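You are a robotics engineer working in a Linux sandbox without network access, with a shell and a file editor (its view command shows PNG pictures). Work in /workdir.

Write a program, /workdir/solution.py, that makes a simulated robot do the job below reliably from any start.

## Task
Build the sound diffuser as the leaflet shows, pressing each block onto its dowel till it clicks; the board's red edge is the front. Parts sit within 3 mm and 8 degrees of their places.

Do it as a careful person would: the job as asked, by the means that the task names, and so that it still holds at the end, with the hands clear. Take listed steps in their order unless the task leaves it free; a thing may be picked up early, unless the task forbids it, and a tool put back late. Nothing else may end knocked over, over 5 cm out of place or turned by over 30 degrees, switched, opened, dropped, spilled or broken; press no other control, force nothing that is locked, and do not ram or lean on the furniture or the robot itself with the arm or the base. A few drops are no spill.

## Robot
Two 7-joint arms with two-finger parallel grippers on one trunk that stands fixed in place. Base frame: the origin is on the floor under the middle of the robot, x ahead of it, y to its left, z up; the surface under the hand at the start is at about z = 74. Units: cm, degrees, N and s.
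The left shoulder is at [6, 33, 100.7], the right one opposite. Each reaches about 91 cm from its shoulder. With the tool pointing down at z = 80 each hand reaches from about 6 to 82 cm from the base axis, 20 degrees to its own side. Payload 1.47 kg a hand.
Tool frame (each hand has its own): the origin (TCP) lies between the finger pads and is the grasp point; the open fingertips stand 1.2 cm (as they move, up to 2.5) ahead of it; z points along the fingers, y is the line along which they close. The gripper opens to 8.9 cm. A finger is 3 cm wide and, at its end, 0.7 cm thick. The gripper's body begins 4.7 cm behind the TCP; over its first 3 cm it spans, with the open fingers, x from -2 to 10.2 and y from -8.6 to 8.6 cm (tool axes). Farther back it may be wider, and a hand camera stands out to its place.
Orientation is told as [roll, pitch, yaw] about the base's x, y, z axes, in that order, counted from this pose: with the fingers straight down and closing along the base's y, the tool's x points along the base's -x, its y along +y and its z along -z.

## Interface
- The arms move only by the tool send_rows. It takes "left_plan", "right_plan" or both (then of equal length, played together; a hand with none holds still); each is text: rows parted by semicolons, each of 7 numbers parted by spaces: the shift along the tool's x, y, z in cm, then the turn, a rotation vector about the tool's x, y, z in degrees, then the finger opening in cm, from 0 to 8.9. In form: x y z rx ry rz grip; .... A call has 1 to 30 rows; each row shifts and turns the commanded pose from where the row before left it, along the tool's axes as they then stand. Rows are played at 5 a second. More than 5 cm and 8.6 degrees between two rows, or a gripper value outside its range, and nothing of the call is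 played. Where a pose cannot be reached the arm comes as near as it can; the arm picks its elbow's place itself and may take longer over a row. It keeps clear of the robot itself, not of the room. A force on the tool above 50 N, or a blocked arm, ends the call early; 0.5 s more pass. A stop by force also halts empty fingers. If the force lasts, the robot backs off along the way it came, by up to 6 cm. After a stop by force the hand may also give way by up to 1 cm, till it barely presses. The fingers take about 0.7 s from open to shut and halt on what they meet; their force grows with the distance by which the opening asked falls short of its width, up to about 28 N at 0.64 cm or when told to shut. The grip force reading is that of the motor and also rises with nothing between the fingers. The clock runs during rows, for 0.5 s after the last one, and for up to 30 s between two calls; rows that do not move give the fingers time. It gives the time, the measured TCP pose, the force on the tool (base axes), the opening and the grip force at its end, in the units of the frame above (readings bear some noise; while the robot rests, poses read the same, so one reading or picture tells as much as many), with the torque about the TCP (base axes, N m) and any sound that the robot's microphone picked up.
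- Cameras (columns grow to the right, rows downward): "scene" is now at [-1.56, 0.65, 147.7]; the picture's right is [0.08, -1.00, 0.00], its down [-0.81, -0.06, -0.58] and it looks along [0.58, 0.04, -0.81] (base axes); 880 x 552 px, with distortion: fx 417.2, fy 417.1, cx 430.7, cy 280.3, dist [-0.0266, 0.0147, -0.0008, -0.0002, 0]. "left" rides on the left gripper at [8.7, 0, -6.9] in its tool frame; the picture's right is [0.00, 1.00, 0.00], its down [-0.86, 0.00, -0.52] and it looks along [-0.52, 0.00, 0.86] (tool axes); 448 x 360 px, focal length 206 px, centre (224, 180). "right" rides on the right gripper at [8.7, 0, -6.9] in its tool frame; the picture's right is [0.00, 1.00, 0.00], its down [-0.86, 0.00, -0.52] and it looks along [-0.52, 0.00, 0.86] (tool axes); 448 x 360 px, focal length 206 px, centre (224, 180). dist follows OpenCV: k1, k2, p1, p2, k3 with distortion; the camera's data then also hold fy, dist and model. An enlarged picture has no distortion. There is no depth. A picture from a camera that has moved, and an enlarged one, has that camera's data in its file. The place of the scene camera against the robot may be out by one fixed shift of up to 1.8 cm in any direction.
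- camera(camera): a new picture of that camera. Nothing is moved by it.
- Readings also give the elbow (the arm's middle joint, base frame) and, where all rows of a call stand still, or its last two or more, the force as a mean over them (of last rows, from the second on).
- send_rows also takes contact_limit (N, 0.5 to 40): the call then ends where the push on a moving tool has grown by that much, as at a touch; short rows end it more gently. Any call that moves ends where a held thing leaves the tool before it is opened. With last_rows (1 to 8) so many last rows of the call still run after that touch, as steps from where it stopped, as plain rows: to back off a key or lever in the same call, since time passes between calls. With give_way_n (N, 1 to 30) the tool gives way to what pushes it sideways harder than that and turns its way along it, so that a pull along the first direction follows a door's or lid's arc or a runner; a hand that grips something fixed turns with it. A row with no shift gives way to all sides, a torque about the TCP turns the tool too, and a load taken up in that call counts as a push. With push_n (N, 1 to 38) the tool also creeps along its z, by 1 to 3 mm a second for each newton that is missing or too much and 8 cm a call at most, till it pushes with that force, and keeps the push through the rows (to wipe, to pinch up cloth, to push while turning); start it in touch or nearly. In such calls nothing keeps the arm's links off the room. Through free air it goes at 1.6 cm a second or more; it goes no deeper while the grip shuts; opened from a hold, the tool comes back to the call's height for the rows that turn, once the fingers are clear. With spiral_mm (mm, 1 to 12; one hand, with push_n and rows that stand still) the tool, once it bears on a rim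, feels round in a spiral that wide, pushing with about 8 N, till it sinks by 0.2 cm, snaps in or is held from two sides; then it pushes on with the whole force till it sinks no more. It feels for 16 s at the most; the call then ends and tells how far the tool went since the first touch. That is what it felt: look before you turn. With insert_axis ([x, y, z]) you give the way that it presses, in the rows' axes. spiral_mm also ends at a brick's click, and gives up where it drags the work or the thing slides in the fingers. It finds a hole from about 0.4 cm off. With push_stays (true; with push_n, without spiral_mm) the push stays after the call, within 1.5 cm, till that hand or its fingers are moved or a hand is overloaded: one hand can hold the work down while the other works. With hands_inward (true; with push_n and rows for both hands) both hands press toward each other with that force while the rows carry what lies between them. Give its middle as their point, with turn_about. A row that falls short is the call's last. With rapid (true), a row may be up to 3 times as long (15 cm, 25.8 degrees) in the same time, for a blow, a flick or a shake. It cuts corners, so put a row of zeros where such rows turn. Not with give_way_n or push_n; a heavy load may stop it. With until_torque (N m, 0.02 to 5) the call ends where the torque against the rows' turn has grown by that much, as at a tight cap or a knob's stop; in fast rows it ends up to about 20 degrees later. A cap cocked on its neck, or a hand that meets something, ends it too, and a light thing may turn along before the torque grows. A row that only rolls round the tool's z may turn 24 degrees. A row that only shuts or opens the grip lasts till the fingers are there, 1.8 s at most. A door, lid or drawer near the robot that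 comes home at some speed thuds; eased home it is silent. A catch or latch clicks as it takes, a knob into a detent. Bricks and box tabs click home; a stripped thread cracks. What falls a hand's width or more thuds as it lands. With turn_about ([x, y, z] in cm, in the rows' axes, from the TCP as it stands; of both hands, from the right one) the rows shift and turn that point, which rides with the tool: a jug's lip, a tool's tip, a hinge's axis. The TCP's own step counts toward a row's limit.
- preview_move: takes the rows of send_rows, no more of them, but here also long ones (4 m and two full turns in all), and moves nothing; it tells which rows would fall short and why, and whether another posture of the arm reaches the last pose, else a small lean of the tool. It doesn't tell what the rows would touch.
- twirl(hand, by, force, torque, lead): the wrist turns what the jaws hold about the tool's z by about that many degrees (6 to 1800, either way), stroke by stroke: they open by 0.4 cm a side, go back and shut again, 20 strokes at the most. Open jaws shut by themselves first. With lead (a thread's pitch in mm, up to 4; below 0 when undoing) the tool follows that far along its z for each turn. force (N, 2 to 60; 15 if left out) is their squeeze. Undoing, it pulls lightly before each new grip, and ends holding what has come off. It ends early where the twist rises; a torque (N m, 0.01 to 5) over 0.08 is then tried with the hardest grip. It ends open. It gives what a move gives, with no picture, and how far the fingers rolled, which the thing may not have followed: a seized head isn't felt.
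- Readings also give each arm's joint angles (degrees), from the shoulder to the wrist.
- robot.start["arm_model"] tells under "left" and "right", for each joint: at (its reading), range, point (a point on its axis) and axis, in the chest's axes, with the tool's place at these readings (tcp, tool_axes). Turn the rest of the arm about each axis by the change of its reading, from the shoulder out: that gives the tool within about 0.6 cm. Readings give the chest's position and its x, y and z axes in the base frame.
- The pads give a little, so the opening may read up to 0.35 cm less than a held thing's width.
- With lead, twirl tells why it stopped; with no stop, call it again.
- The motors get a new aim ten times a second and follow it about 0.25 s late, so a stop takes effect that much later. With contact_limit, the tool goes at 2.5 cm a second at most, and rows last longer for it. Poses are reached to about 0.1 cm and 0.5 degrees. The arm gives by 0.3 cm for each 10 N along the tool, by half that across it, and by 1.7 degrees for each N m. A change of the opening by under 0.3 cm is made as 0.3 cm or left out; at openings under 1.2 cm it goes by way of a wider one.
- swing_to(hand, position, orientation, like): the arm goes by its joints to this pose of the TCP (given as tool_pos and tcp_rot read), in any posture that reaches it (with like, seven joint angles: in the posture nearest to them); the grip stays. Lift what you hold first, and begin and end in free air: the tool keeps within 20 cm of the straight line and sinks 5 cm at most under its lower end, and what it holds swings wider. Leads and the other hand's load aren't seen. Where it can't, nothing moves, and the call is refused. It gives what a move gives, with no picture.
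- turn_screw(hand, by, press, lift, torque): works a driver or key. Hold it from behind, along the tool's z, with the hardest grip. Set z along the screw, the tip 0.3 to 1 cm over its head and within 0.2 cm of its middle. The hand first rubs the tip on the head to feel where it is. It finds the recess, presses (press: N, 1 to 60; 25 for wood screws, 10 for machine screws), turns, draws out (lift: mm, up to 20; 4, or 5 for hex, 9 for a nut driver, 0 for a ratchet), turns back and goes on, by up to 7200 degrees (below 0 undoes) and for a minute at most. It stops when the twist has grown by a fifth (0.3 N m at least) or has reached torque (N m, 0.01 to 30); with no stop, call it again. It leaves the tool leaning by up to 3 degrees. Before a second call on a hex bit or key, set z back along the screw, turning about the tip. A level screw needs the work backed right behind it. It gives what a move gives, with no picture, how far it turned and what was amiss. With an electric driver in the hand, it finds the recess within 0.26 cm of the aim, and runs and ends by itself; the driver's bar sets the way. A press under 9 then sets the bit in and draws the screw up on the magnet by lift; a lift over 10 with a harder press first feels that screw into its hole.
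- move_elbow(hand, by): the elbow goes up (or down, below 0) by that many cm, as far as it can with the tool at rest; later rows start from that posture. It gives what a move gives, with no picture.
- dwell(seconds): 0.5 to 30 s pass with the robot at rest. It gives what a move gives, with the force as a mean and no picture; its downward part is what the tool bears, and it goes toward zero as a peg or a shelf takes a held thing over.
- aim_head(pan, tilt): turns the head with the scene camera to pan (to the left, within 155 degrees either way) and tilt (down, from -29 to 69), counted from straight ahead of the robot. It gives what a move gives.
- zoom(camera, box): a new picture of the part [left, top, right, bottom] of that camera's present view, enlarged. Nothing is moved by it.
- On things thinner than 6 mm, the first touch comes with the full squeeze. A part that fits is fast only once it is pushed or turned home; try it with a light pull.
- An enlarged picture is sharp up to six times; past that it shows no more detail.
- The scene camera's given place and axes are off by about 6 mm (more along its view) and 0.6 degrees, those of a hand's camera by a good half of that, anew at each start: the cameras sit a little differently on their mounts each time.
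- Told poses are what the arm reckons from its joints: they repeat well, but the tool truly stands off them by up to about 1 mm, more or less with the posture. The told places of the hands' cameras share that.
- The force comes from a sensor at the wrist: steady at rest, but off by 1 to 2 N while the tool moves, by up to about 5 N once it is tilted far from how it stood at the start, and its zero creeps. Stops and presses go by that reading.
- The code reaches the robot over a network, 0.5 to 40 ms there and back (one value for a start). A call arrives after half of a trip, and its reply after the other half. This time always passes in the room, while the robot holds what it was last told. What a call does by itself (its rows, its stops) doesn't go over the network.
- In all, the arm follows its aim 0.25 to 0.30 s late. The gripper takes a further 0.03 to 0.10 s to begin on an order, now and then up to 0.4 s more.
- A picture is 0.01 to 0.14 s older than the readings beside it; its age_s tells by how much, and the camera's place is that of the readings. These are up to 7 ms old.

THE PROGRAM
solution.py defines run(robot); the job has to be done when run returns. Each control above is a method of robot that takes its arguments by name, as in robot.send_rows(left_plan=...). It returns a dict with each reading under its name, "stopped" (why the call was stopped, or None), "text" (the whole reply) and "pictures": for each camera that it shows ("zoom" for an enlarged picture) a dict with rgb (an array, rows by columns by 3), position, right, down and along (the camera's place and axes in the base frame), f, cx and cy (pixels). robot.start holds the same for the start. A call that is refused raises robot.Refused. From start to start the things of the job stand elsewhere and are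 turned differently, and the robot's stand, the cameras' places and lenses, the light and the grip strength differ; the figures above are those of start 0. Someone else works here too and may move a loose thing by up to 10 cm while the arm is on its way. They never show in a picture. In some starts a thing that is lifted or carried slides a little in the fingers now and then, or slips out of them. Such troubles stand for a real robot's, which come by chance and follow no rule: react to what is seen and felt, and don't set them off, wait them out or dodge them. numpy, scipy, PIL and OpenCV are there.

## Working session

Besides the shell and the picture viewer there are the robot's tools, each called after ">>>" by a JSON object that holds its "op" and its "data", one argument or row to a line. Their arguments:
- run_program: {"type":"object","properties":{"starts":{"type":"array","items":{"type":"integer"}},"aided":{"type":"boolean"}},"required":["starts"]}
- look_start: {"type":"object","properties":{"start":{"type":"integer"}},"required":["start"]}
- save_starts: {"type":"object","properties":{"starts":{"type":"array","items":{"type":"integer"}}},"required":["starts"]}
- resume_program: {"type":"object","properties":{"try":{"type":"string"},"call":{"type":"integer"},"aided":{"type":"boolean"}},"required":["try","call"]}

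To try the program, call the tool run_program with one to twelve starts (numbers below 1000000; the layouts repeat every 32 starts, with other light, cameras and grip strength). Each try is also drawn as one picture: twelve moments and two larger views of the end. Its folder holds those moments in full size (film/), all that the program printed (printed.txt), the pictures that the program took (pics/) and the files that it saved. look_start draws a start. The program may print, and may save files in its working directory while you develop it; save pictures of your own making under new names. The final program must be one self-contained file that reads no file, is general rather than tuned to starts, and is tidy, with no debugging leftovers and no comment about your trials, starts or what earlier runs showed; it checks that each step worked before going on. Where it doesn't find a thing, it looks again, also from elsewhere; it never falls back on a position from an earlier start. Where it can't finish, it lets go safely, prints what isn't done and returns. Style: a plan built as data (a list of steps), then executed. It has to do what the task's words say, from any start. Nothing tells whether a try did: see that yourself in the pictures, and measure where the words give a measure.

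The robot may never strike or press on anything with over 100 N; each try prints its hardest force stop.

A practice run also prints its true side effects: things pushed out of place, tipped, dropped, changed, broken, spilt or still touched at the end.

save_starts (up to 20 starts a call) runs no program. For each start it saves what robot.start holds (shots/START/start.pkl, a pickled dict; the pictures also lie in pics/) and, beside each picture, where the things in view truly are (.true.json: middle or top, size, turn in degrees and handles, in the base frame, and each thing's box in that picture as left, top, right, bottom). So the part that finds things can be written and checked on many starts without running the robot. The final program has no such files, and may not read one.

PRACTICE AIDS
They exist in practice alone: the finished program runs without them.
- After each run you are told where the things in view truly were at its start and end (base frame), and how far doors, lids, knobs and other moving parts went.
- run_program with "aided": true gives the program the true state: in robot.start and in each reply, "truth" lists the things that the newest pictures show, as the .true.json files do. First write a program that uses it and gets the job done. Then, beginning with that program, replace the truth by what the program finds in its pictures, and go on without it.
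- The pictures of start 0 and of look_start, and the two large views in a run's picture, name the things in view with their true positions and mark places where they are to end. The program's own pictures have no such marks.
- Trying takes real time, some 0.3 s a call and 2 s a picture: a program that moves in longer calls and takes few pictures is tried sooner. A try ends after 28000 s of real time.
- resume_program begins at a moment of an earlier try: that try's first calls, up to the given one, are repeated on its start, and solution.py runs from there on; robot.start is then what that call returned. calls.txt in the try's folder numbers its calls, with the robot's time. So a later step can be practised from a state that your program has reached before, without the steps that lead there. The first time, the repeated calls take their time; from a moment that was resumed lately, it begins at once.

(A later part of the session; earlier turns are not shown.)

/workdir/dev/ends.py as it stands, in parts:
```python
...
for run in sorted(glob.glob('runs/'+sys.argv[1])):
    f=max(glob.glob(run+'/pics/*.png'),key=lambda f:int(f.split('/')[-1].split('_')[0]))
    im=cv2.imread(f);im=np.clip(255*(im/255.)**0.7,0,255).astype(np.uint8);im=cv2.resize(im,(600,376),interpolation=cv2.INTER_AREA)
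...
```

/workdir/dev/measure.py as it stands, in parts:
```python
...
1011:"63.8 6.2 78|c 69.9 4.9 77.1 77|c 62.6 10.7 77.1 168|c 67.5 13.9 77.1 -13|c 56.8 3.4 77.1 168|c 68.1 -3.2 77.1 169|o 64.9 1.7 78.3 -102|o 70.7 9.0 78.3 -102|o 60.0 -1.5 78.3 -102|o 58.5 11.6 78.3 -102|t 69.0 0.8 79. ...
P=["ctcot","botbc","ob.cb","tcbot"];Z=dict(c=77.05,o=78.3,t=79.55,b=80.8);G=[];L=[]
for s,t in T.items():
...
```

>>> {"op": "run_program", "data": {
  "starts": [1015,1018,1019,1020,1021,1022,1023]
}}

```text
start 1015: the program ran to its end; ended at 1566 s after 1226 calls; force stops 0; side effects: none; picture: runs/032_start1015/film.png
truly, at the start (base frame, cm): diffuser board middle [57.5, 9.7, 75.5], turned 93.0 degrees; cream diffuser block middle [62.7, 63.1, 75.2], turned 78.0 degrees; cream diffuser block middle [61.6, 42.9, 75.2], turned 152.0 degrees; cream diffuser block middle [41.2, 62.5, 75.2], turned 39.0 degrees; cream diffuser block middle [41.8, 17.4, 75.2], turned -138.0 degrees; cream diffuser block middle [38.7, 3.3, 75.2], turned -33.0 degrees; orange diffuser block middle [59.8, -12.0, 76.0], turned 59.0 degrees; orange diffuser block middle [45.4, -19.5, 76.0], turned 155.0 degrees; orange diffuser block middle [35.4, -15.6, 76.0], turned -168.0 degrees; orange diffuser block middle [57.3, -27.3, 76.0], turned -154.0 degrees; teal diffuser block middle [58.5, 29.0, 76.0], turned -106.0 degrees; teal diffuser block middle [44.3, 50.7, 76.0], turned -43.0 degrees; teal diffuser block middle [39.7, 30.2, 76.0], turned 78.0 degrees; teal diffuser block middle [38.3, 40.3, 76.0], turned 155.0 degrees; teal diffuser block middle [51.0, 40.9, 76.0], turned 167.0 degrees; blue diffuser block middle [69.9, -18.3, 76.0], turned -99.0 degrees
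truly, at the end (base frame, cm): diffuser board middle [56.7, 10.8, 75.5], turned 94.0 degrees; cream diffuser block middle [50.7, 6.2, 77.1], turned 4.0 degrees; cream diffuser block middle [58.2, 19.2, 77.1], turned -176.0 degrees; cream diffuser block middle [62.9, 11.2, 77.1], turned 3.0 degrees; cream diffuser block middle [54.3, 14.8, 77.1], turned -87.0 degrees; cream diffuser block middle [63.4, 2.9, 77.1], turned 3.0 degrees; orange diffuser block middle [50.2, 14.5, 78.3], turned -86.0 degrees; orange diffuser block middle [59.0, 6.7, 78.3], turned -176.0 degrees; orange diffuser block middle [55.1, 2.3, 78.3], turned -176.0 degrees; orange diffuser block middle [62.6, 15.3, 78.3], turned -86.0 degrees; teal diffuser block middle [49.9, 18.6, 79.6], turned 94.0 degrees; teal diffuser block middle [51.0, 2.0, 79.6], turned 94.0 degrees; teal diffuser block middle [62.3, 19.5, 79.6], turned -87.0 degrees; teal diffuser block middle [63.2, 7.0, 79.6], turned -87.0 degrees; teal diffuser block middle [58.7, 10.9, 79.6], turned -176.0 degrees; blue diffuser block middle [54.9, 6.5, 80.8], turned 94.0 degrees
Trouble with 'press on the teal block in column 3, row 2 from the front': the teal block's hole is at its other end.

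start 1018: the program ran to its end; ended at 1753 s after 1337 calls; force stops 0; side effects: none; picture: runs/032_start1018/film.png
truly, at the start (base frame, cm): diffuser board middle [74.6, -0.1, 75.5], turned -89.0 degrees; cream diffuser block middle [64.7, 28.7, 75.2], turned 146.0 degrees; cream diffuser block middle [49.6, 0.6, 75.2], turned 85.0 degrees; cream diffuser block middle [75.5, 28.1, 75.2], turned -156.0 degrees; cream diffuser block middle [70.2, 41.0, 75.2], turned -174.0 degrees; cream diffuser block middle [61.2, -18.8, 75.2], turned -150.0 degrees; orange diffuser block middle [60.7, -29.1, 76.0], turned -55.0 degrees; orange diffuser block middle [52.5, -37.6, 76.0], turned -149.0 degrees; orange diffuser block middle [57.6, -51.9, 76.0], turned 175.0 degrees; orange diffuser block middle [63.4, -40.8, 76.0], turned -127.0 degrees; teal diffuser block middle [71.3, 19.7, 76.0], turned -141.0 degrees; teal diffuser block middle [59.9, -12.5, 76.0], turned 90.0 degrees; teal diffuser block middle [66.6, 50.4, 76.0], turned -153.0 degrees; teal diffuser block middle [51.8, 25.3, 76.0], turned 131.0 degrees; teal diffuser block middle [56.9, 42.2, 76.0], turned -77.0 degrees; blue diffuser block middle [70.9, -32.3, 76.0], turned 93.0 degrees
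truly, at the end (base frame, cm): diffuser board middle [73.8, 0.0, 75.5], turned -89.0 degrees; cream diffuser block middle [76.0, -4.1, 77.1], turned 91.0 degrees; cream diffuser block middle [80.0, 4.3, 77.1], turned 92.0 degrees; cream diffuser block middle [67.6, -0.1, 77.1], turned -178.0 degrees; cream diffuser block middle [67.4, 8.2, 77.1], turned 91.0 degrees; cream diffuser block middle [71.9, -8.3, 77.1], turned -87.0 degrees; orange diffuser block middle [67.7, -4.3, 78.3], turned 92.0 degrees; orange diffuser block middle [80.2, -4.0, 78.3], turned -88.0 degrees; orange diffuser block middle [75.7, 8.4, 78.3], turned 179.0 degrees; orange diffuser block middle [71.7, 4.1, 78.3], turned -179.0 degrees; teal diffuser block middle [67.5, 4.1, 79.6], turned -179.0 degrees; teal diffuser block middle [71.8, 0.0, 79.6], turned -178.0 degrees; teal diffuser block middle [67.8, -8.4, 79.6], turned 92.0 degrees; teal diffuser block middle [80.3, -8.2, 79.6], turned -178.0 degrees; teal diffuser block middle [79.9, 8.5, 79.6], turned 0.0 degrees; blue diffuser block middle [75.8, 4.2, 80.8], turned 2.0 degrees
Trouble with 'press on the orange block in column 2, row 2 from the front': something is in the way on the table.
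Trouble with 'press on the teal block in column 1, row 4 from the front': stopped (left hand): the held thing left the tool; the commanded pose is now the measured one.
Trouble with 'press on the blue block in column 3, row 4 from the front': the hand's camera does not find the board.
Trouble with 'press on the blue block in column 3, row 4 from the front': the hand's camera does not find the board.
Trouble with 'press on the blue block in column 3, row 4 from the front': the hand's camera does not find the board.
Trouble with 'press on the blue block in column 1, row 2 from the front': the blue block's hole is at its other end.

start 1019: the program ran to its end; ended at 1645 s after 1260 calls; force stops 0; side effects: none; picture: runs/032_start1019/film.png
truly, at the start (base frame, cm): diffuser board middle [64.7, -3.4, 75.5], turned -92.0 degrees; cream diffuser block middle [55.2, 48.9, 75.2], turned 7.0 degrees; cream diffuser block middle [45.1, 36.1, 75.2], turned -10.0 degrees; cream diffuser block middle [73.0, 27.8, 75.2], turned -58.0 degrees; cream diffuser block middle [52.9, 41.7, 75.2], turned -29.0 degrees; cream diffuser block middle [45.7, 1.3, 75.2], turned -74.0 degrees; orange diffuser block middle [65.8, -32.2, 76.0], turned -55.0 degrees; orange diffuser block middle [68.2, -21.1, 76.0], turned 177.0 degrees; orange diffuser block middle [49.1, -59.8, 76.0], turned -21.0 degrees; orange diffuser block middle [65.7, -42.1, 76.0], turned 100.0 degrees; teal diffuser block middle [49.1, -11.0, 76.0], turned 132.0 degrees; teal diffuser block middle [52.9, 13.5, 76.0], turned 0.0 degrees; teal diffuser block middle [47.2, 28.3, 76.0], turned -153.0 degrees; teal diffuser block middle [60.3, 29.4, 76.0], turned -154.0 degrees; teal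 diffuser block middle [74.0, 14.9, 76.0], turned -133.0 degrees; blue diffuser block middle [41.8, -49.1, 76.0], turned -30.0 degrees
truly, at the end (base frame, cm): diffuser board middle [63.0, -3.5, 75.5], turned -92.0 degrees; cream diffuser block middle [64.9, -7.7, 77.1], turned -91.0 degrees; cream diffuser block middle [56.9, 5.0, 77.1], turned -3.0 degrees; cream diffuser block middle [56.7, -3.4, 77.1], turned -92.0 degrees; cream diffuser block middle [60.7, -11.8, 77.1], turned -91.0 degrees; cream diffuser block middle [69.3, 0.5, 77.1], turned -92.0 degrees; orange diffuser block middle [56.6, -7.5, 78.3], turned 89.0 degrees; orange diffuser block middle [65.3, 4.7, 78.3], turned -2.0 degrees; orange diffuser block middle [69.1, -7.8, 78.3], turned -91.0 degrees; orange diffuser block middle [61.0, 0.7, 78.3], turned 88.0 degrees; teal diffuser block middle [69.0, -12.0, 79.6], turned 89.0 degrees; teal diffuser block middle [60.9, -3.5, 79.6], turned -91.0 degrees; teal diffuser block middle [69.4, 4.6, 79.6], turned 179.0 degrees; teal diffuser block middle [56.8, 0.8, 79.6], turned -2.0 degrees; teal diffuser block middle [56.5, -11.7, 79.6], turned 88.0 degrees; blue diffuser block middle [65.1, 0.6, 80.8], turned -92.0 degrees
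Trouble with 'press on the cream block in column 2, row 4 from the front': stopped (left hand): the held thing left the tool; the commanded pose is now the measured one.
Trouble with 'press on the teal block in column 2, row 1 from the front': stopped (left hand): the held thing left the tool; the commanded pose is now the measured one.

start 1020: the program ran to its end; ended at 1849 s after 1365 calls; force stops 0; side effects: none; picture: runs/032_start1020/film.png
truly, at the start (base frame, cm): diffuser board middle [65.4, 11.9, 75.5], turned -84.0 degrees; cream diffuser block middle [48.3, 60.1, 75.2], turned 108.0 degrees; cream diffuser block middle [54.5, 47.7, 75.2], turned -26.0 degrees; cream diffuser block middle [70.9, 35.3, 75.2], turned 156.0 degrees; cream diffuser block middle [42.0, 12.4, 75.2], turned -159.0 degrees; cream diffuser block middle [41.4, 5.5, 75.2], turned 89.0 degrees; orange diffuser block middle [73.1, -11.5, 76.0], turned 21.0 degrees; orange diffuser block middle [72.6, -27.9, 76.0], turned 180.0 degrees; orange diffuser block middle [36.3, -5.5, 76.0], turned -135.0 degrees; orange diffuser block middle [74.4, -19.6, 76.0], turned -34.0 degrees; teal diffuser block middle [59.5, 35.0, 76.0], turned 44.0 degrees; teal diffuser block middle [67.1, 65.3, 76.0], turned 148.0 degrees; teal diffuser block middle [65.5, 48.3, 76.0], turned -37.0 degrees; teal diffuser block middle [43.4, 46.0, 76.0], turned 139.0 degrees; teal diffuser block middle [61.7, 56.8, 76.0], turned 171.0 degrees; blue diffuser block middle [61.0, -11.4, 76.0], turned 24.0 degrees
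truly, at the end (base frame, cm): diffuser board middle [65.1, 11.3, 75.5], turned -86.0 degrees; cream diffuser block middle [63.6, 2.9, 77.1], turned 94.0 degrees; cream diffuser block middle [58.9, 10.9, 77.1], turned -87.0 degrees; cream diffuser block middle [58.2, 19.2, 77.1], turned -176.0 degrees; cream diffuser block middle [71.0, 16.0, 77.1], turned 94.0 degrees; orange diffuser block middle [62.7, 15.3, 78.3], turned -177.0 degrees; orange diffuser block middle [66.5, 19.8, 78.3], turned -86.0 degrees; orange diffuser block middle [71.6, 7.7, 78.3], turned -175.0 degrees; orange diffuser block middle [59.2, 6.7, 78.3], turned 95.0 degrees; teal diffuser block middle [71.9, 3.5, 79.6], turned -86.0 degrees; teal diffuser block middle [59.5, 2.6, 79.6], turned -86.0 degrees; teal diffuser block middle [63.0, 11.2, 79.6], turned 93.0 degrees; teal diffuser block middle [58.5, 15.0, 79.6], turned -86.0 degrees; teal diffuser block middle [70.7, 20.1, 79.6], turned 4.0 degrees; blue diffuser block middle [62.4, 19.5, 80.8], turned -87.0 degrees; blue diffuser block middle [71.3, 11.8, 80.8], turned -176.0 degrees
Trouble with 'press on the orange block in column 4, row 1 from the front': the orange block is not where it was.
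Trouble with 'press on the teal block in column 5, row 4 from the front': the teal block has shifted too far in the fingers.
Trouble with 'press on the blue block in column 2, row 3 from the front': stopped (right hand): the held thing left the tool; the commanded pose is now the measured one.
Trouble with 'press on the blue block in column 4, row 2 from the front': stopped (left hand): the held thing left the tool; the commanded pose is now the measured one.

start 1021: the program ran to its end; ended at 1631 s after 1233 calls; force stops 0; side effects: none; picture: runs/032_start1021/film.png
truly, at the start (base frame, cm): diffuser board middle [69.0, 0.0, 75.5], turned 3.0 degrees; cream diffuser block middle [57.7, 40.4, 75.2], turned 91.0 degrees; cream diffuser block middle [60.9, 51.5, 75.2], turned 12.0 degrees; cream diffuser block middle [36.2, 34.0, 75.2], turned -13.0 degrees; cream diffuser block middle [51.2, 14.4, 75.2], turned 160.0 degrees; cream diffuser block middle [55.1, 26.3, 75.2], turned -163.0 degrees; orange diffuser block middle [45.3, -6.4, 76.0], turned 77.0 degrees; orange diffuser block middle [38.5, -36.8, 76.0], turned -69.0 degrees; orange diffuser block middle [71.2, -16.0, 76.0], turned -107.0 degrees; orange diffuser block middle [70.3, -24.0, 76.0], turned -95.0 degrees; teal diffuser block middle [49.5, -13.9, 76.0], turned -168.0 degrees; teal diffuser block middle [70.2, 18.5, 76.0], turned -107.0 degrees; teal diffuser block middle [49.6, 5.8, 76.0], turned 80.0 degrees; teal diffuser block middle [60.7, 18.9, 76.0], turned -22.0 degrees; teal diffuser block middle [67.7, 29.4, 76.0], turned 88.0 degrees; blue diffuser block middle [58.9, -53.4, 76.0], turned 79.0 degrees
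truly, at the end (base frame, cm): diffuser board middle [68.2, -0.7, 75.5], turned 2.0 degrees; cream diffuser block middle [72.2, 1.5, 77.1], turned 93.0 degrees; cream diffuser block middle [60.1, -7.3, 77.1], turned -87.0 degrees; cream diffuser block middle [76.6, -2.5, 77.1], turned -88.0 degrees; cream diffuser block middle [68.4, -7.0, 77.1], turned -177.0 degrees; cream diffuser block middle [63.8, 5.3, 77.1], turned -178.0 degrees; orange diffuser block middle [59.8, 1.0, 78.3], turned -88.0 degrees; orange diffuser block middle [72.6, -6.8, 78.3], turned -177.0 degrees; orange diffuser block middle [64.1, -3.0, 78.3], turned -177.0 degrees; orange diffuser block middle [72.1, 5.7, 78.3], turned -177.0 degrees; teal diffuser block middle [76.2, 5.8, 79.6], turned 93.0 degrees; teal diffuser block middle [59.6, 5.2, 79.6], turned 93.0 degrees; teal diffuser block middle [76.7, -6.6, 79.6], turned -88.0 degrees; teal diffuser block middle [68.2, -2.8, 79.6], turned 2.0 degrees; teal diffuser block middle [64.3, -7.1, 79.6], turned -87.0 degrees; blue diffuser block middle [76.4, 1.7, 80.8], turned 3.0 degrees
Trouble with 'press on the blue block in column 5, row 3 from the front': the blue block's hole is at its other end.

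start 1022: the program ran to its end; ended at 1503 s after 1146 calls; force stops 0; side effects: none; picture: runs/032_start1022/film.png
truly, at the start (base frame, cm): diffuser board middle [53.8, -4.2, 75.5], turned 6.0 degrees; cream diffuser block middle [46.1, 15.5, 75.2], turned 35.0 degrees; cream diffuser block middle [54.8, 18.6, 75.2], turned -5.0 degrees; cream diffuser block middle [46.0, 32.3, 75.2], turned 129.0 degrees; cream diffuser block middle [35.2, 36.9, 75.2], turned 99.0 degrees; cream diffuser block middle [68.9, 28.4, 75.2], turned -87.0 degrees; orange diffuser block middle [62.3, -21.6, 76.0], turned -115.0 degrees; orange diffuser block middle [66.1, -30.4, 76.0], turned -165.0 degrees; orange diffuser block middle [61.5, -38.4, 76.0], turned 43.0 degrees; orange diffuser block middle [40.5, -33.1, 76.0], turned -40.0 degrees; teal diffuser block middle [61.5, 17.5, 77.7], turned -98.0 degrees; teal diffuser block middle [61.7, 41.7, 76.0], turned -124.0 degrees; teal diffuser block middle [69.8, 12.6, 76.0], turned -128.0 degrees; teal diffuser block middle [58.3, 28.6, 76.0], turned -119.0 degrees; teal diffuser block middle [57.7, 54.5, 76.0], turned -170.0 degrees; blue diffuser block middle [49.5, -48.9, 76.0], turned -102.0 degrees
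truly, at the end (base frame, cm): diffuser board middle [53.6, -3.3, 75.5], turned 6.0 degrees; cream diffuser block middle [62.0, -4.6, 77.1], turned 6.0 degrees; cream diffuser block middle [45.9, -10.4, 77.1], turned 6.0 degrees; cream diffuser block middle [57.5, -0.8, 77.1], turned 95.0 degrees; cream diffuser block middle [48.8, 2.5, 77.1], turned 95.0 degrees; cream diffuser block middle [54.2, -9.5, 77.1], turned -175.0 degrees; orange diffuser block middle [57.1, 3.3, 78.3], turned -174.0 degrees; orange diffuser block middle [49.6, -5.8, 78.3], turned 96.0 degrees; orange diffuser block middle [45.1, -2.1, 78.3], turned -84.0 degrees; orange diffuser block middle [58.3, -9.1, 78.3], turned 95.0 degrees; teal diffuser block middle [62.5, -8.7, 79.6], turned -85.0 degrees; teal diffuser block middle [50.0, -10.0, 79.6], turned 5.0 degrees; teal diffuser block middle [44.7, 2.0, 79.6], turned 96.0 degrees; teal diffuser block middle [53.8, -5.4, 79.6], turned 6.0 degrees; teal diffuser block middle [61.2, 3.7, 79.6], turned -174.0 degrees; blue diffuser block middle [61.6, -0.4, 80.8], turned 96.0 degrees

start 1023: the program ran to its end; ended at 1634 s after 1231 calls; force stops 0; side effects: none; picture: runs/032_start1023/film.png
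truly, at the start (base frame, cm): diffuser board middle [70.8, -1.7, 75.5], turned -101.0 degrees; cream diffuser block middle [50.3, 43.2, 75.2], turned -136.0 degrees; cream diffuser block middle [50.6, 32.9, 75.2], turned -156.0 degrees; cream diffuser block middle [68.0, 41.2, 75.2], turned -100.0 degrees; cream diffuser block middle [61.7, 16.6, 75.2], turned 77.0 degrees; cream diffuser block middle [48.9, 22.0, 75.2], turned 79.0 degrees; orange diffuser block middle [87.6, -27.7, 76.0], turned 120.0 degrees; orange diffuser block middle [49.7, -13.0, 76.0], turned -104.0 degrees; orange diffuser block middle [75.5, -26.3, 76.0], turned -60.0 degrees; orange diffuser block middle [70.3, -55.4, 76.0], turned 74.0 degrees; teal diffuser block middle [78.2, 28.0, 76.0], turned 14.0 degrees; teal diffuser block middle [54.8, 2.8, 76.0], turned 97.0 degrees; teal diffuser block middle [69.8, 18.6, 76.0], turned -60.0 degrees; teal diffuser block middle [61.9, 31.1, 76.0], turned -48.0 degrees; teal diffuser block middle [49.2, 12.3, 76.0], turned 33.0 degrees; blue diffuser block middle [57.0, -20.4, 76.0], turned 20.0 degrees
truly, at the end (base frame, cm): diffuser board middle [70.3, -2.5, 75.5], turned -100.0 degrees; cream diffuser block middle [65.6, 6.8, 77.1], turned -101.0 degrees; cream diffuser block middle [64.1, -1.4, 77.1], turned 169.0 degrees; cream diffuser block middle [77.2, 0.5, 77.1], turned 170.0 degrees; cream diffuser block middle [66.7, -10.3, 77.1], turned -100.0 degrees; cream diffuser block middle [71.6, -6.9, 77.1], turned 80.0 degrees; orange diffuser block middle [63.4, -5.5, 78.3], turned -10.0 degrees; orange diffuser block middle [75.7, -7.7, 78.3], turned 80.0 degrees; orange diffuser block middle [69.0, 2.0, 78.3], turned -10.0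 degrees; orange diffuser block middle [73.8, 5.3, 78.3], turned -11.0 degrees; teal diffuser block middle [62.6, -9.5, 79.6], turned -101.0 degrees; teal diffuser block middle [74.9, -11.8, 79.6], turned -100.0 degrees; teal diffuser block middle [64.9, 2.7, 79.6], turned -10.0 degrees; teal diffuser block middle [68.2, -2.1, 79.6], turned 79.0 degrees; teal diffuser block middle [77.9, 4.6, 79.6], turned 170.0 degrees; blue diffuser block middle [70.8, -11.0, 80.8], turned 170.0 degrees
```

```bash
cd /workdir; md5sum solution.py v/final_c.py
```

```text
485009167593d0a09ad7f2aa6ecea816  solution.py
485009167593d0a09ad7f2aa6ecea816  v/final_c.py
```

>>> {"op": "run_program", "data": {
  "starts": [1024,1025,1026,1027,1028,1029]
}}

```text
start 1024: the program ran to its end; ended at 1573 s after 1213 calls; force stops 0; side effects: none; picture: runs/033_start1024/film.png
truly, at the start (base frame, cm): diffuser board middle [64.3, 8.2, 75.5], turned 2.0 degrees; cream diffuser block middle [39.1, 7.4, 75.2], turned 126.0 degrees; cream diffuser block middle [69.0, 61.1, 75.2], turned 162.0 degrees; cream diffuser block middle [73.2, 23.8, 75.2], turned -162.0 degrees; cream diffuser block middle [46.3, 15.8, 75.2], turned 94.0 degrees; cream diffuser block middle [57.0, 50.7, 75.2], turned 5.0 degrees; orange diffuser block middle [37.7, -0.2, 76.0], turned 106.0 degrees; orange diffuser block middle [60.0, -9.0, 76.0], turned 151.0 degrees; orange diffuser block middle [53.3, -39.2, 76.0], turned 5.0 degrees; orange diffuser block middle [77.2, -32.4, 76.0], turned 105.0 degrees; teal diffuser block middle [72.5, 33.8, 76.0], turned -89.0 degrees; teal diffuser block middle [60.8, 24.5, 76.0], turned -6.0 degrees; teal diffuser block middle [37.8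, 30.4, 76.0], turned 10.0 degrees; teal diffuser block middle [68.0, 45.9, 76.0], turned 176.0 degrees; teal diffuser block middle [48.1, 28.0, 76.0], turned 97.0 degrees; blue diffuser block middle [59.1, -30.7, 76.0], turned -147.0 degrees
truly, at the end (base frame, cm): diffuser board middle [63.2, 8.2, 75.5], turned 2.0 degrees; cream diffuser block middle [55.2, 1.6, 77.1], turned -177.0 degrees; cream diffuser block middle [58.8, 14.3, 77.1], turned -179.0 degrees; cream diffuser block middle [67.3, 10.5, 77.1], turned -178.0 degrees; cream diffuser block middle [63.5, 2.0, 77.1], turned 3.0 degrees; cream diffuser block middle [71.6, 6.5, 77.1], turned 3.0 degrees; orange diffuser block middle [67.6, 2.1, 78.3], turned -178.0 degrees; orange diffuser block middle [67.1, 14.6, 78.3], turned -89.0 degrees; orange diffuser block middle [59.1, 6.0, 78.3], turned -177.0 degrees; orange diffuser block middle [54.8, 10.0, 78.3], turned 92.0 degrees; teal diffuser block middle [54.7, 14.1, 79.6], turned 92.0 degrees; teal diffuser block middle [63.3, 6.1, 79.6], turned -178.0 degrees; teal diffuser block middle [71.8, 2.3, 79.6], turned -88.0 degrees; teal diffuser block middle [59.3, 1.8, 79.6], turned -178.0 degrees; teal diffuser block middle [71.3, 14.8, 79.6], turned -88.0 degrees; blue diffuser block middle [63.0, 14.4, 80.8], turned -88.0 degrees
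Trouble with 'press on the teal block in column 5, row 1 from the front': stopped (left hand): the held thing left the tool; the commanded pose is now the measured one.
Trouble with 'press on the teal block in column 2, row 1 from the front': the teal block is not square between the fingers.

start 1025: the program ran to its end; ended at 1486 s after 1169 calls; force stops 0; side effects: none; picture: runs/033_start1025/film.png
truly, at the start (base frame, cm): diffuser board middle [48.0, -3.6, 75.5], turned -175.0 degrees; cream diffuser block middle [44.0, 14.6, 75.2], turned -26.0 degrees; cream diffuser block middle [41.7, 43.9, 75.2], turned -93.0 degrees; cream diffuser block middle [53.0, 16.1, 75.2], turned -139.0 degrees; cream diffuser block middle [38.5, 28.9, 75.2], turned -59.0 degrees; cream diffuser block middle [60.6, 36.5, 75.2], turned 89.0 degrees; orange diffuser block middle [57.8, -26.4, 76.5], turned -101.0 degrees; orange diffuser block middle [38.8, -41.2, 76.0], turned 98.0 degrees; orange diffuser block middle [64.5, -15.7, 76.0], turned -82.0 degrees; orange diffuser block middle [53.6, -49.8, 76.0], turned 142.0 degrees; teal diffuser block middle [45.3, -20.4, 76.0], turned -87.0 degrees; teal diffuser block middle [29.6, 20.1, 76.0], turned 3.0 degrees; teal diffuser block middle [66.6, 5.3, 76.0], turned 168.0 degrees; teal diffuser block middle [63.0, 25.1, 76.0], turned 176.0 degrees; teal diffuser block middle [48.3, 35.1, 76.0], turned -85.0 degrees; blue diffuser block middle [52.9, -61.0, 76.0], turned 90.0 degrees
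truly, at the end (base frame, cm): diffuser board middle [47.3, -4.5, 75.5], turned -175.0 degrees; cream diffuser block middle [52.0, -10.3, 77.1], turned 4.0 degrees; cream diffuser block middle [55.0, 2.5, 77.1], turned -84.0 degrees; cream diffuser block middle [46.7, 1.7, 77.1], turned -175.0 degrees; cream diffuser block middle [43.3, -6.9, 77.1], turned -85.0 degrees; cream diffuser block middle [38.8, -3.1, 77.1], turned 95.0 degrees; orange diffuser block middle [55.8, -5.8, 78.3], turned -85.0 degrees; orange diffuser block middle [51.2, -2.0, 78.3], turned -85.0 degrees; orange diffuser block middle [42.6, 1.4, 78.3], turned -175.0 degrees; orange diffuser block middle [43.7, -11.1, 78.3], turned -85.0 degrees; teal diffuser block middle [38.4, 1.0, 79.6], turned 94.0 degrees; teal diffuser block middle [56.1, -9.9, 79.6], turned -175.0 degrees; teal diffuser block middle [39.6, -11.4, 79.6], turned -85.0 degrees; teal diffuser block middle [47.1, -2.4, 79.6], turned -176.0 degrees; teal diffuser block middle [50.9, 2.1, 79.6], turned 95.0 degrees; blue diffuser block middle [55.4, -1.7, 80.8], turned 5.0 degrees
Trouble with 'press on the teal block in column 2, row 1 from the front': the teal block's hole is at its other end.
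Trouble with 'press on the blue block in column 1, row 2 from the front': the blue block's hole is at its other end.
Trouble with 'press on the blue block in column 1, row 2 from the front': stopped (right hand): the held thing left the tool; the commanded pose is now the measured one.

start 1026: the program ran to its end; ended at 1634 s after 1244 calls; force stops 0; side effects: none; picture: runs/033_start1026/film.png
truly, at the start (base frame, cm): diffuser board middle [67.5, 0.0, 75.5], turned -90.0 degrees; cream diffuser block middle [71.3, 16.2, 75.2], turned 61.0 degrees; cream diffuser block middle [59.7, 16.8, 75.2], turned -53.0 degrees; cream diffuser block middle [52.6, 49.0, 75.2], turned 45.0 degrees; cream diffuser block middle [46.4, 39.2, 75.2], turned 168.0 degrees; cream diffuser block middle [73.8, 24.2, 75.2], turned -84.0 degrees; orange diffuser block middle [68.0, -39.8, 76.0], turned -178.0 degrees; orange diffuser block middle [51.9, -40.5, 76.0], turned 46.0 degrees; orange diffuser block middle [77.5, -38.1, 76.0], turned -160.0 degrees; orange diffuser block middle [51.4, -30.6, 76.0], turned -89.0 degrees; teal diffuser block middle [64.8, 36.0, 76.0], turned -115.0 degrees; teal diffuser block middle [82.8, 26.4, 76.0], turned -92.0 degrees; teal diffuser block middle [50.0, 26.3, 76.0], turned 9.0 degrees; teal diffuser block middle [45.9, 11.7, 76.0], turned -166.0 degrees; teal diffuser block middle [71.8, 49.7, 76.0], turned 136.0 degrees; blue diffuser block middle [75.9, -27.9, 76.0], turned -148.0 degrees
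truly, at the end (base frame, cm): diffuser board middle [65.7, -0.4, 75.5], turned -89.0 degrees; cream diffuser block middle [59.3, 7.8, 77.1], turned 90.0 degrees; cream diffuser block middle [59.5, -0.5, 77.1], turned -89.0 degrees; cream diffuser block middle [71.9, 3.9, 77.1], turned 0.0 degrees; cream diffuser block middle [63.8, -8.7, 77.1], turned 92.0 degrees; cream diffuser block middle [67.9, -4.5, 77.1], turned -87.0 degrees; orange diffuser block middle [63.5, 3.7, 78.3], turned 91.0 degrees; orange diffuser block middle [67.6, 8.0, 78.3], turned 0.0 degrees; orange diffuser block middle [59.6, -4.7, 78.3], turned 91.0 degrees; orange diffuser block middle [72.0, -4.4, 78.3], turned -179.0 degrees; teal diffuser block middle [63.6, -0.4, 79.6], turned 91.0 degrees; teal diffuser block middle [59.4, 3.7, 79.6], turned 0.0 degrees; teal diffuser block middle [71.8, 8.1, 79.6], turned -179.0 degrees; teal diffuser block middle [72.1, -8.6, 79.6], turned -89.0 degrees; teal diffuser block middle [59.6, -8.8, 79.6], turned -89.0 degrees; blue diffuser block middle [67.7, 3.8, 80.8], turned 91.0 degrees

start 1027: the program ran to its end; ended at 1579 s after 1211 calls; force stops 0; side effects: none; picture: runs/033_start1027/film.png
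truly, at the start (base frame, cm): diffuser board middle [67.5, 5.0, 75.5], turned -90.0 degrees; cream diffuser block middle [56.4, 55.4, 75.2], turned 97.0 degrees; cream diffuser block middle [67.9, 24.9, 75.2], turned -90.0 degrees; cream diffuser block middle [64.4, 55.8, 75.2], turned 105.0 degrees; cream diffuser block middle [47.2, 45.8, 75.2], turned -71.0 degrees; cream diffuser block middle [45.2, 24.0, 75.2], turned -66.0 degrees; orange diffuser block middle [56.8, -19.5, 76.0], turned 146.0 degrees; orange diffuser block middle [51.7, -42.3, 76.0], turned -149.0 degrees; orange diffuser block middle [82.1, -22.3, 76.0], turned -119.0 degrees; orange diffuser block middle [62.7, -40.5, 76.0], turned -157.0 degrees; teal diffuser block middle [75.1, 28.3, 76.0], turned 58.0 degrees; teal diffuser block middle [53.9, 6.1, 76.0], turned 97.0 degrees; teal diffuser block middle [50.5, 14.7, 76.0], turned -173.0 degrees; teal diffuser block middle [69.6, 38.5, 76.0], turned -84.0 degrees; teal diffuser block middle [60.5, 46.1, 76.0], turned -82.0 degrees; blue diffuser block middle [67.4, -26.9, 76.0], turned 52.0 degrees
truly, at the end (base frame, cm): diffuser board middle [67.2, 4.7, 75.5], turned -90.0 degrees; cream diffuser block middle [60.9, 13.0, 77.1], turned 90.0 degrees; cream diffuser block middle [73.4, 8.9, 77.1], turned -90.0 degrees; cream diffuser block middle [65.1, -3.6, 77.1], turned 91.0 degrees; cream diffuser block middle [60.9, 4.7, 77.1], turned -90.0 degrees; cream diffuser block middle [69.3, 0.6, 77.1], turned -89.0 degrees; orange diffuser block middle [69.2, 13.0, 78.3], turned 91.0 degrees; orange diffuser block middle [73.4, 0.6, 78.3], turned -89.0 degrees; orange diffuser block middle [61.0, 0.5, 78.3], turned -90.0 degrees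; orange diffuser block middle [65.1, 8.9, 78.3], turned -89.0 degrees; teal diffuser block middle [60.9, 8.8, 79.6], turned -90.0 degrees; teal diffuser block middle [61.0, -3.7, 79.6], turned -90.0 degrees; teal diffuser block middle [73.5, -3.6, 79.6], turned 90.0 degrees; teal diffuser block middle [65.1, 4.7, 79.6], turned 90.0 degrees; teal diffuser block middle [73.3, 13.1, 79.6], turned 90.0 degrees; blue diffuser block middle [65.1, 0.5, 80.8], turned -90.0 degrees
Trouble with 'press on the cream block in column 1, row 1 from the front': the fingers missed the cream block.

start 1028: the program ran to its end; ended at 1557 s after 1206 calls; force stops 0; side effects: none; picture: runs/033_start1028/film.png
truly, at the start (base frame, cm): diffuser board middle [63.3, -8.2, 75.5], turned -85.0 degrees; cream diffuser block middle [34.9, 12.3, 75.2], turned -137.0 degrees; cream diffuser block middle [55.5, 34.7, 75.2], turned 81.0 degrees; cream diffuser block middle [47.8, 34.6, 75.2], turned -166.0 degrees; cream diffuser block middle [45.7, 8.5, 75.2], turned 84.0 degrees; cream diffuser block middle [54.1, 12.3, 75.2], turned 119.0 degrees; orange diffuser block middle [58.4, -26.2, 76.0], turned -164.0 degrees; orange diffuser block middle [43.7, -25.1, 76.0], turned -115.0 degrees; orange diffuser block middle [45.3, -38.3, 76.0], turned 79.0 degrees; orange diffuser block middle [51.4, -47.1, 76.0], turned 35.0 degrees; teal diffuser block middle [58.6, 23.2, 76.0], turned 60.0 degrees; teal diffuser block middle [68.1, 14.9, 76.0], turned -145.0 degrees; teal diffuser block middle [35.9, 22.2, 76.0], turned 19.0 degrees; teal diffuser block middle [69.8, 27.7, 76.0], turned -28.0 degrees; teal diffuser block middle [63.8, 46.7, 76.0], turned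 -134.0 degrees; blue diffuser block middle [62.8, -48.5, 76.0], turned -109.0 degrees
truly, at the end (base frame, cm): diffuser board middle [62.5, -8.3, 75.5], turned -84.0 degrees; cream diffuser block middle [68.3, -3.5, 77.1], turned -174.0 degrees; cream diffuser block middle [55.5, -0.6, 77.1], turned 96.0 degrees; cream diffuser block middle [56.3, -8.9, 77.1], turned -174.0 degrees; cream diffuser block middle [65.0, -12.2, 77.1], turned 96.0 degrees; cream diffuser block middle [61.3, -16.8, 77.1], turned 96.0 degrees; orange diffuser block middle [56.8, -13.0, 78.3], turned 96.0 degrees; orange diffuser block middle [69.2, -11.8, 78.3], turned -84.0 degrees; orange diffuser block middle [60.0, -4.3, 78.3], turned -84.0 degrees; orange diffuser block middle [63.8, 0.2, 78.3], turned -84.0 degrees; teal diffuser block middle [67.9, 0.6, 79.6], turned -84.0 degrees; teal diffuser block middle [57.2, -17.2, 79.6], turned -174.0 degrees; teal diffuser block middle [69.6, -15.9, 79.6], turned -84.0 degrees; teal diffuser block middle [55.9, -4.8, 79.6], turned 6.0 degrees; teal diffuser block middle [60.5, -8.5, 79.6], turned 6.0 degrees; blue diffuser block middle [59.6, -0.2, 80.8], turned -174.0 degrees
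Trouble with 'press on the orange block in column 1, row 3 from the front': the orange block is not where it was.
Trouble with 'press on the blue block in column 2, row 3 from the front': the blue block's hole is at its other end.

start 1029: the program ran to its end; ended at 1561 s after 1220 calls; force stops 0; side effects: none; picture: runs/033_start1029/film.png
truly, at the start (base frame, cm): diffuser board middle [62.5, 1.4, 75.5], turned -63.0 degrees; cream diffuser block middle [37.6, 39.4, 75.2], turned 13.0 degrees; cream diffuser block middle [49.6, 54.6, 75.2], turned -15.0 degrees; cream diffuser block middle [58.2, 35.6, 75.2], turned 62.0 degrees; cream diffuser block middle [76.9, 34.0, 75.2], turned -147.0 degrees; cream diffuser block middle [60.2, 43.3, 75.2], turned 101.0 degrees; orange diffuser block middle [38.5, -12.7, 76.0], turned 115.0 degrees; orange diffuser block middle [72.5, -34.6, 76.0], turned 84.0 degrees; orange diffuser block middle [54.9, -36.8, 76.0], turned 48.0 degrees; orange diffuser block middle [63.2, -46.0, 76.0], turned -53.0 degrees; teal diffuser block middle [31.9, 30.9, 76.0], turned 163.0 degrees; teal diffuser block middle [56.6, 22.4, 76.0], turned -126.0 degrees; teal diffuser block middle [35.9, 14.2, 76.0], turned 147.0 degrees; teal diffuser block middle [70.7, 26.6, 76.0], turned 171.0 degrees; teal diffuser block middle [61.0, 52.5, 76.0], turned 164.0 degrees; blue diffuser block middle [41.8, -23.4, 76.0], turned -132.0 degrees
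truly, at the end (base frame, cm): diffuser board middle [61.7, 1.4, 75.5], turned -62.0 degrees; cream diffuser block middle [56.1, -1.5, 77.1], turned -62.0 degrees; cream diffuser block middle [65.2, 8.0, 77.1], turned -62.0 degrees; cream diffuser block middle [63.7, -6.9, 77.1], turned -151.0 degrees; cream diffuser block middle [52.3, 5.8, 77.1], turned 117.0 degrees; orange diffuser block middle [69.1, 0.6, 78.3], turned -152.0 degrees; orange diffuser block middle [58.1, -5.2, 78.3], turned -62.0 degrees; orange diffuser block middle [59.6, 9.7, 78.3], turned 27.0 degrees; orange diffuser block middle [57.9, 4.1, 78.3], turned 117.0 degrees; teal diffuser block middle [54.2, 2.2, 79.6], turned -62.0 degrees; teal diffuser block middle [63.3, 11.7, 79.6], turned 28.0 degrees; teal diffuser block middle [71.1, -3.1, 79.6], turned -62.0 degrees; teal diffuser block middle [59.8, 0.4, 79.6], turned 118.0 degrees; teal diffuser block middle [60.0, -8.9, 79.6], turned 118.0 degrees; blue diffuser block middle [61.6, 6.0, 80.8], turned 118.0 degrees; blue diffuser block middle [55.9, 7.8, 80.8], turned -62.0 degrees
Trouble with 'press on the cream block in column 4, row 3 from the front': the fingers missed the cream block.
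Trouble with 'press on the orange block in column 1, row 3 from the front': stopped (right hand): the held thing left the tool; the commanded pose is now the measured one.
Trouble with 'press on the teal block in column 2, row 1 from the front': stopped (left hand): the held thing left the tool; the commanded pose is now the measured one.
Trouble with 'press on the teal block in column 2, row 1 from the front': stopped (left hand): the held thing left the tool; the commanded pose is now the measured one.
Trouble with 'press on the blue block in column 5, row 3 from the front': the blue block's hole is at its other end.
Trouble with 'press on the blue block in column 4, row 2 from the front': stopped (right hand): the held thing left the tool; the commanded pose is now the measured one.
```

```bash
cd /workdir
md5sum solution.py runs/03[23]_*/solution.py | awk '{print $1}' | sort | uniq -c
python - <<'EOF'
import glob,cv2,numpy as np
runs=sorted(glob.glob('runs/03[23]_*'))
for out,pick in (('v/m.png',lambda r:max(glob.glob(r+'/pics/*.png'),key=lambda f:int(f.split('/')[-1].split('_')[0]))),('v/m2.png',lambda r:sorted(glob.glob(r+'/film/*.png'))[-1])):
    ims=[]
    for r in runs:
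        im=np.clip(255*(cv2.imread(pick(r))/255.)**0.7,0,255).astype(np.uint8);im=cv2.resize(im,(460,288),interpolation=cv2.INTER_AREA)
        cv2.putText(im,r.split('start')[1],(4,280),0,0.7,(0,255,255),2);ims.append(im)
    ims+=[ims[0]*0]*(-len(ims)%4);cv2.imwrite(out,np.vstack([np.hstack(ims[k:k+4]) for k in range(0,len(ims),4)]))
src=open('dev/measure.py').read()
T={
1015:"56.7 10.8 94|c 50.7 6.2 77.1 4|c 58.2 19.2 77.1 -176|c 62.9 11.2 77.1 3|c 54.3 14.8 77.1 -87|c 63.4 2.9 77.1 3|o 50.2 14.5 78.3 -86|o 59.0 6.7 78.3 -176|o 55.1 2.3 78.3 -176|o 62.6 15.3 78.3 -86|t 49.9 18.6 79.6 94|t 51.0 2.0 79.6 94|t 62.3 19.5 79.6 -87|t 63.2 7.0 79.6 -87|t 58.7 10.9 79.6 -176|b 54.9 6.5 80.8 94",
1018:"73.8 0.0 -89|c 76.0 -4.1 77.1 91|c 80.0 4.3 77.1 92|c 67.6 -0.1 77.1 -178|c 67.4 8.2 77.1 91|c 71.9 -8.3 77.1 -87|o 67.7 -4.3 78.3 92|o 80.2 -4.0 78.3 -88|o 75.7 8.4 78.3 179|o 71.7 4.1 78.3 -179|t 67.5 4.1 79.6 -179|t 71.8 0.0 79.6 -178|t 67.8 -8.4 79.6 92|t 80.3 -8.2 79.6 -178|t 79.9 8.5 79.6 0|b 75.8 4.2 80.8 2",
1019:"63.0 -3.5 -92|c 64.9 -7.7 77.1 -91|c 56.9 5.0 77.1 -3|c 56.7 -3.4 77.1 -92|c 60.7 -11.8 77.1 -91|c 69.3 0.5 77.1 -92|o 56.6 -7.5 78.3 89|o 65.3 4.7 78.3 -2|o 69.1 -7.8 78.3 -91|o 61.0 0.7 78.3 88|t 69.0 -12.0 79.6 89|t 60.9 -3.5 79.6 -91|t 69.4 4.6 79.6 179|t 56.8 0.8 79.6 -2|t 56.5 -11.7 79.6 88|b 65.1 0.6 80.8 -92",
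1020:"65.1 11.3 -86|c 63.6 2.9 77.1 94|c 58.9 10.9 77.1 -87|c 58.2 19.2 77.1 -176|c 71.0 16.0 77.1 94|o 62.7 15.3 78.3 -177|o 66.5 19.8 78.3 -86|o 71.6 7.7 78.3 -175|o 59.2 6.7 78.3 95|t 71.9 3.5 79.6 -86|t 59.5 2.6 79.6 -86|t 63.0 11.2 79.6 93|t 58.5 15.0 79.6 -86|t 70.7 20.1 79.6 4|b 62.4 19.5 80.8 -87|b 71.3 11.8 80.8 -176",
1021:"68.2 -0.7 2|c 72.2 1.5 77.1 93|c 60.1 -7.3 77.1 -87|c 76.6 -2.5 77.1 -88|c 68.4 -7.0 77.1 -177|c 63.8 5.3 77.1 -178|o 59.8 1.0 78.3 -88|o 72.6 -6.8 78.3 -177|o 64.1 -3.0 78.3 -177|o 72.1 5.7 78.3 -177|t 76.2 5.8 79.6 93|t 59.6 5.2 79.6 93|t 76.7 -6.6 79.6 -88|t 68.2 -2.8 79.6 2|t 64.3 -7.1 79.6 -87|b 76.4 1.7 80.8 3",
1022:"53.6 -3.3 6|c 62.0 -4.6 77.1 6|c 45.9 -10.4 77.1 6|c 57.5 -0.8 77.1 95|c 48.8 2.5 77.1 95|c 54.2 -9.5 77.1 -175|o 57.1 3.3 78.3 -174|o 49.6 -5.8 78.3 96|o 45.1 -2.1 78.3 -84|o 58.3 -9.1 78.3 95|t 62.5 -8.7 79.6 -85|t 50.0 -10.0 79.6 5|t 44.7 2.0 79.6 96|t 53.8 -5.4 79.6 6|t 61.2 3.7 79.6 -174|b 61.6 -0.4 80.8 96",
1023:"70.3 -2.5 -100|c 65.6 6.8 77.1 -101|c 64.1 -1.4 77.1 169|c 77.2 0.5 77.1 170|c 66.7 -10.3 77.1 -100|c 71.6 -6.9 77.1 80|o 63.4 -5.5 78.3 -10|o 75.7 -7.7 78.3 80|o 69.0 2.0 78.3 -10|o 73.8 5.3 78.3 -11|t 62.6 -9.5 79.6 -101|t 74.9 -11.8 79.6 -100|t 64.9 2.7 79.6 -10|t 68.2 -2.1 79.6 79|t 77.9 4.6 79.6 170|b 70.8 -11.0 80.8 170",
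1024:"63.2 8.2 2|c 55.2 1.6 77.1 -177|c 58.8 14.3 77.1 -179|c 67.3 10.5 77.1 -178|c 63.5 2.0 77.1 3|c 71.6 6.5 77.1 3|o 67.6 2.1 78.3 -178|o 67.1 14.6 78.3 -89|o 59.1 6.0 78.3 -177|o 54.8 10.0 78.3 92|t 54.7 14.1 79.6 92|t 63.3 6.1 79.6 -178|t 71.8 2.3 79.6 -88|t 59.3 1.8 79.6 -178|t 71.3 14.8 79.6 -88|b 63.0 14.4 80.8 -88",
1025:"47.3 -4.5 -175|c 52.0 -10.3 77.1 4|c 55.0 2.5 77.1 -84|c 46.7 1.7 77.1 -175|c 43.3 -6.9 77.1 -85|c 38.8 -3.1 77.1 95|o 55.8 -5.8 78.3 -85|o 51.2 -2.0 78.3 -85|o 42.6 1.4 78.3 -175|o 43.7 -11.1 78.3 -85|t 38.4 1.0 79.6 94|t 56.1 -9.9 79.6 -175|t 39.6 -11.4 79.6 -85|t 47.1 -2.4 79.6 -176|t 50.9 2.1 79.6 95|b 55.4 -1.7 80.8 5",
1026:"65.7 -0.4 -89|c 59.3 7.8 77.1 90|c 59.5 -0.5 77.1 -89|c 71.9 3.9 77.1 0|c 63.8 -8.7 77.1 92|c 67.9 -4.5 77.1 -87|o 63.5 3.7 78.3 91|o 67.6 8.0 78.3 0|o 59.6 -4.7 78.3 91|o 72.0 -4.4 78.3 -179|t 63.6 -0.4 79.6 91|t 59.4 3.7 79.6 0|t 71.8 8.1 79.6 -179|t 72.1 -8.6 79.6 -89|t 59.6 -8.8 79.6 -89|b 67.7 3.8 80.8 91",
1027:"67.2 4.7 -90|c 60.9 13.0 77.1 90|c 73.4 8.9 77.1 -90|c 65.1 -3.6 77.1 91|c 60.9 4.7 77.1 -90|c 69.3 0.6 77.1 -89|o 69.2 13.0 78.3 91|o 73.4 0.6 78.3 -89|o 61.0 0.5 78.3 -90|o 65.1 8.9 78.3 -89|t 60.9 8.8 79.6 -90|t 61.0 -3.7 79.6 -90|t 73.5 -3.6 79.6 90|t 65.1 4.7 79.6 90|t 73.3 13.1 79.6 90|b 65.1 0.5 80.8 -90",
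1028:"62.5 -8.3 -84|c 68.3 -3.5 77.1 -174|c 55.5 -0.6 77.1 96|c 56.3 -8.9 77.1 -174|c 65.0 -12.2 77.1 96|c 61.3 -16.8 77.1 96|o 56.8 -13.0 78.3 96|o 69.2 -11.8 78.3 -84|o 60.0 -4.3 78.3 -84|o 63.8 0.2 78.3 -84|t 67.9 0.6 79.6 -84|t 57.2 -17.2 79.6 -174|t 69.6 -15.9 79.6 -84|t 55.9 -4.8 79.6 6|t 60.5 -8.5 79.6 6|b 59.6 -0.2 80.8 -174",
1029:"61.7 1.4 -62|c 56.1 -1.5 77.1 -62|c 65.2 8.0 77.1 -62|c 63.7 -6.9 77.1 -151|c 52.3 5.8 77.1 117|o 69.1 0.6 78.3 -152|o 58.1 -5.2 78.3 -62|o 59.6 9.7 78.3 27|o 57.9 4.1 78.3 117|t 54.2 2.2 79.6 -62|t 63.3 11.7 79.6 28|t 71.1 -3.1 79.6 -62|t 59.8 0.4 79.6 118|t 60.0 -8.9 79.6 118|b 61.6 6.0 80.8 118|b 55.9 7.8 80.8 -62"}
exec(src[src.index('P=["ctcot"'):])
EOF
cat runs/03[23]_*/printed.txt | sed "s/.*': //; s/\(cream\|orange\|teal\|blue\) //; s/(.* hand)//" | sort | uniq -c; grep -l "left the tool" runs/03[23]_*/printed.txt | wc -l
grep -n "open(\|#D\|#F\|dump(\|truth\|pickle" solution.py | wc -l
```

```text
     14 485009167593d0a09ad7f2aa6ecea816
1015 colour/height ok True worst mm at pitch 4.10: 2.4, 4.15: 1.3 worst deg 1.0
1018 colour/height ok True worst mm at pitch 4.10: 2.3, 4.15: 1.3 worst deg 2.0
1019 colour/height ok True worst mm at pitch 4.10: 2.6, 4.15: 1.7 worst deg 1.0
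1020 colour/height ok True worst mm at pitch 4.10: 2.4, 4.15: 1.3 worst deg 1.0
1021 colour/height ok True worst mm at pitch 4.10: 2.1, 4.15: 0.9 worst deg 1.0
1022 colour/height ok True worst mm at pitch 4.10: 2.3, 4.15: 1.4 worst deg 1.0
1023 colour/height ok True worst mm at pitch 4.10: 2.2, 4.15: 1.6 worst deg 1.0
1024 colour/height ok True worst mm at pitch 4.10: 2.1, 4.15: 1.2 worst deg 1.0
1025 colour/height ok True worst mm at pitch 4.10: 2.1, 4.15: 0.9 worst deg 1.0
1026 colour/height ok True worst mm at pitch 4.10: 2.2, 4.15: 0.9 worst deg 2.0
1027 colour/height ok True worst mm at pitch 4.10: 2.1, 4.15: 1.6 worst deg 1.0
1028 colour/height ok True worst mm at pitch 4.10: 1.9, 4.15: 1.1 worst deg 0.0
1029 colour/height ok True worst mm at pitch 4.10: 2.1, 4.15: 1.1 worst deg 1.0
fitted pitch [4.16008841 4.16015702]
      1 something is in the way on the table.
     11 stopped : the held thing left the tool; the commanded pose is now the measured one.
      1 the block has shifted too far in the fingers.
      1 the block is not square between the fingers.
      2 the block is not where it was.
      7 the block's hole is at its other end.
      2 the fingers missed the block.
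      3 the hand's camera does not find the board.
6
1
```

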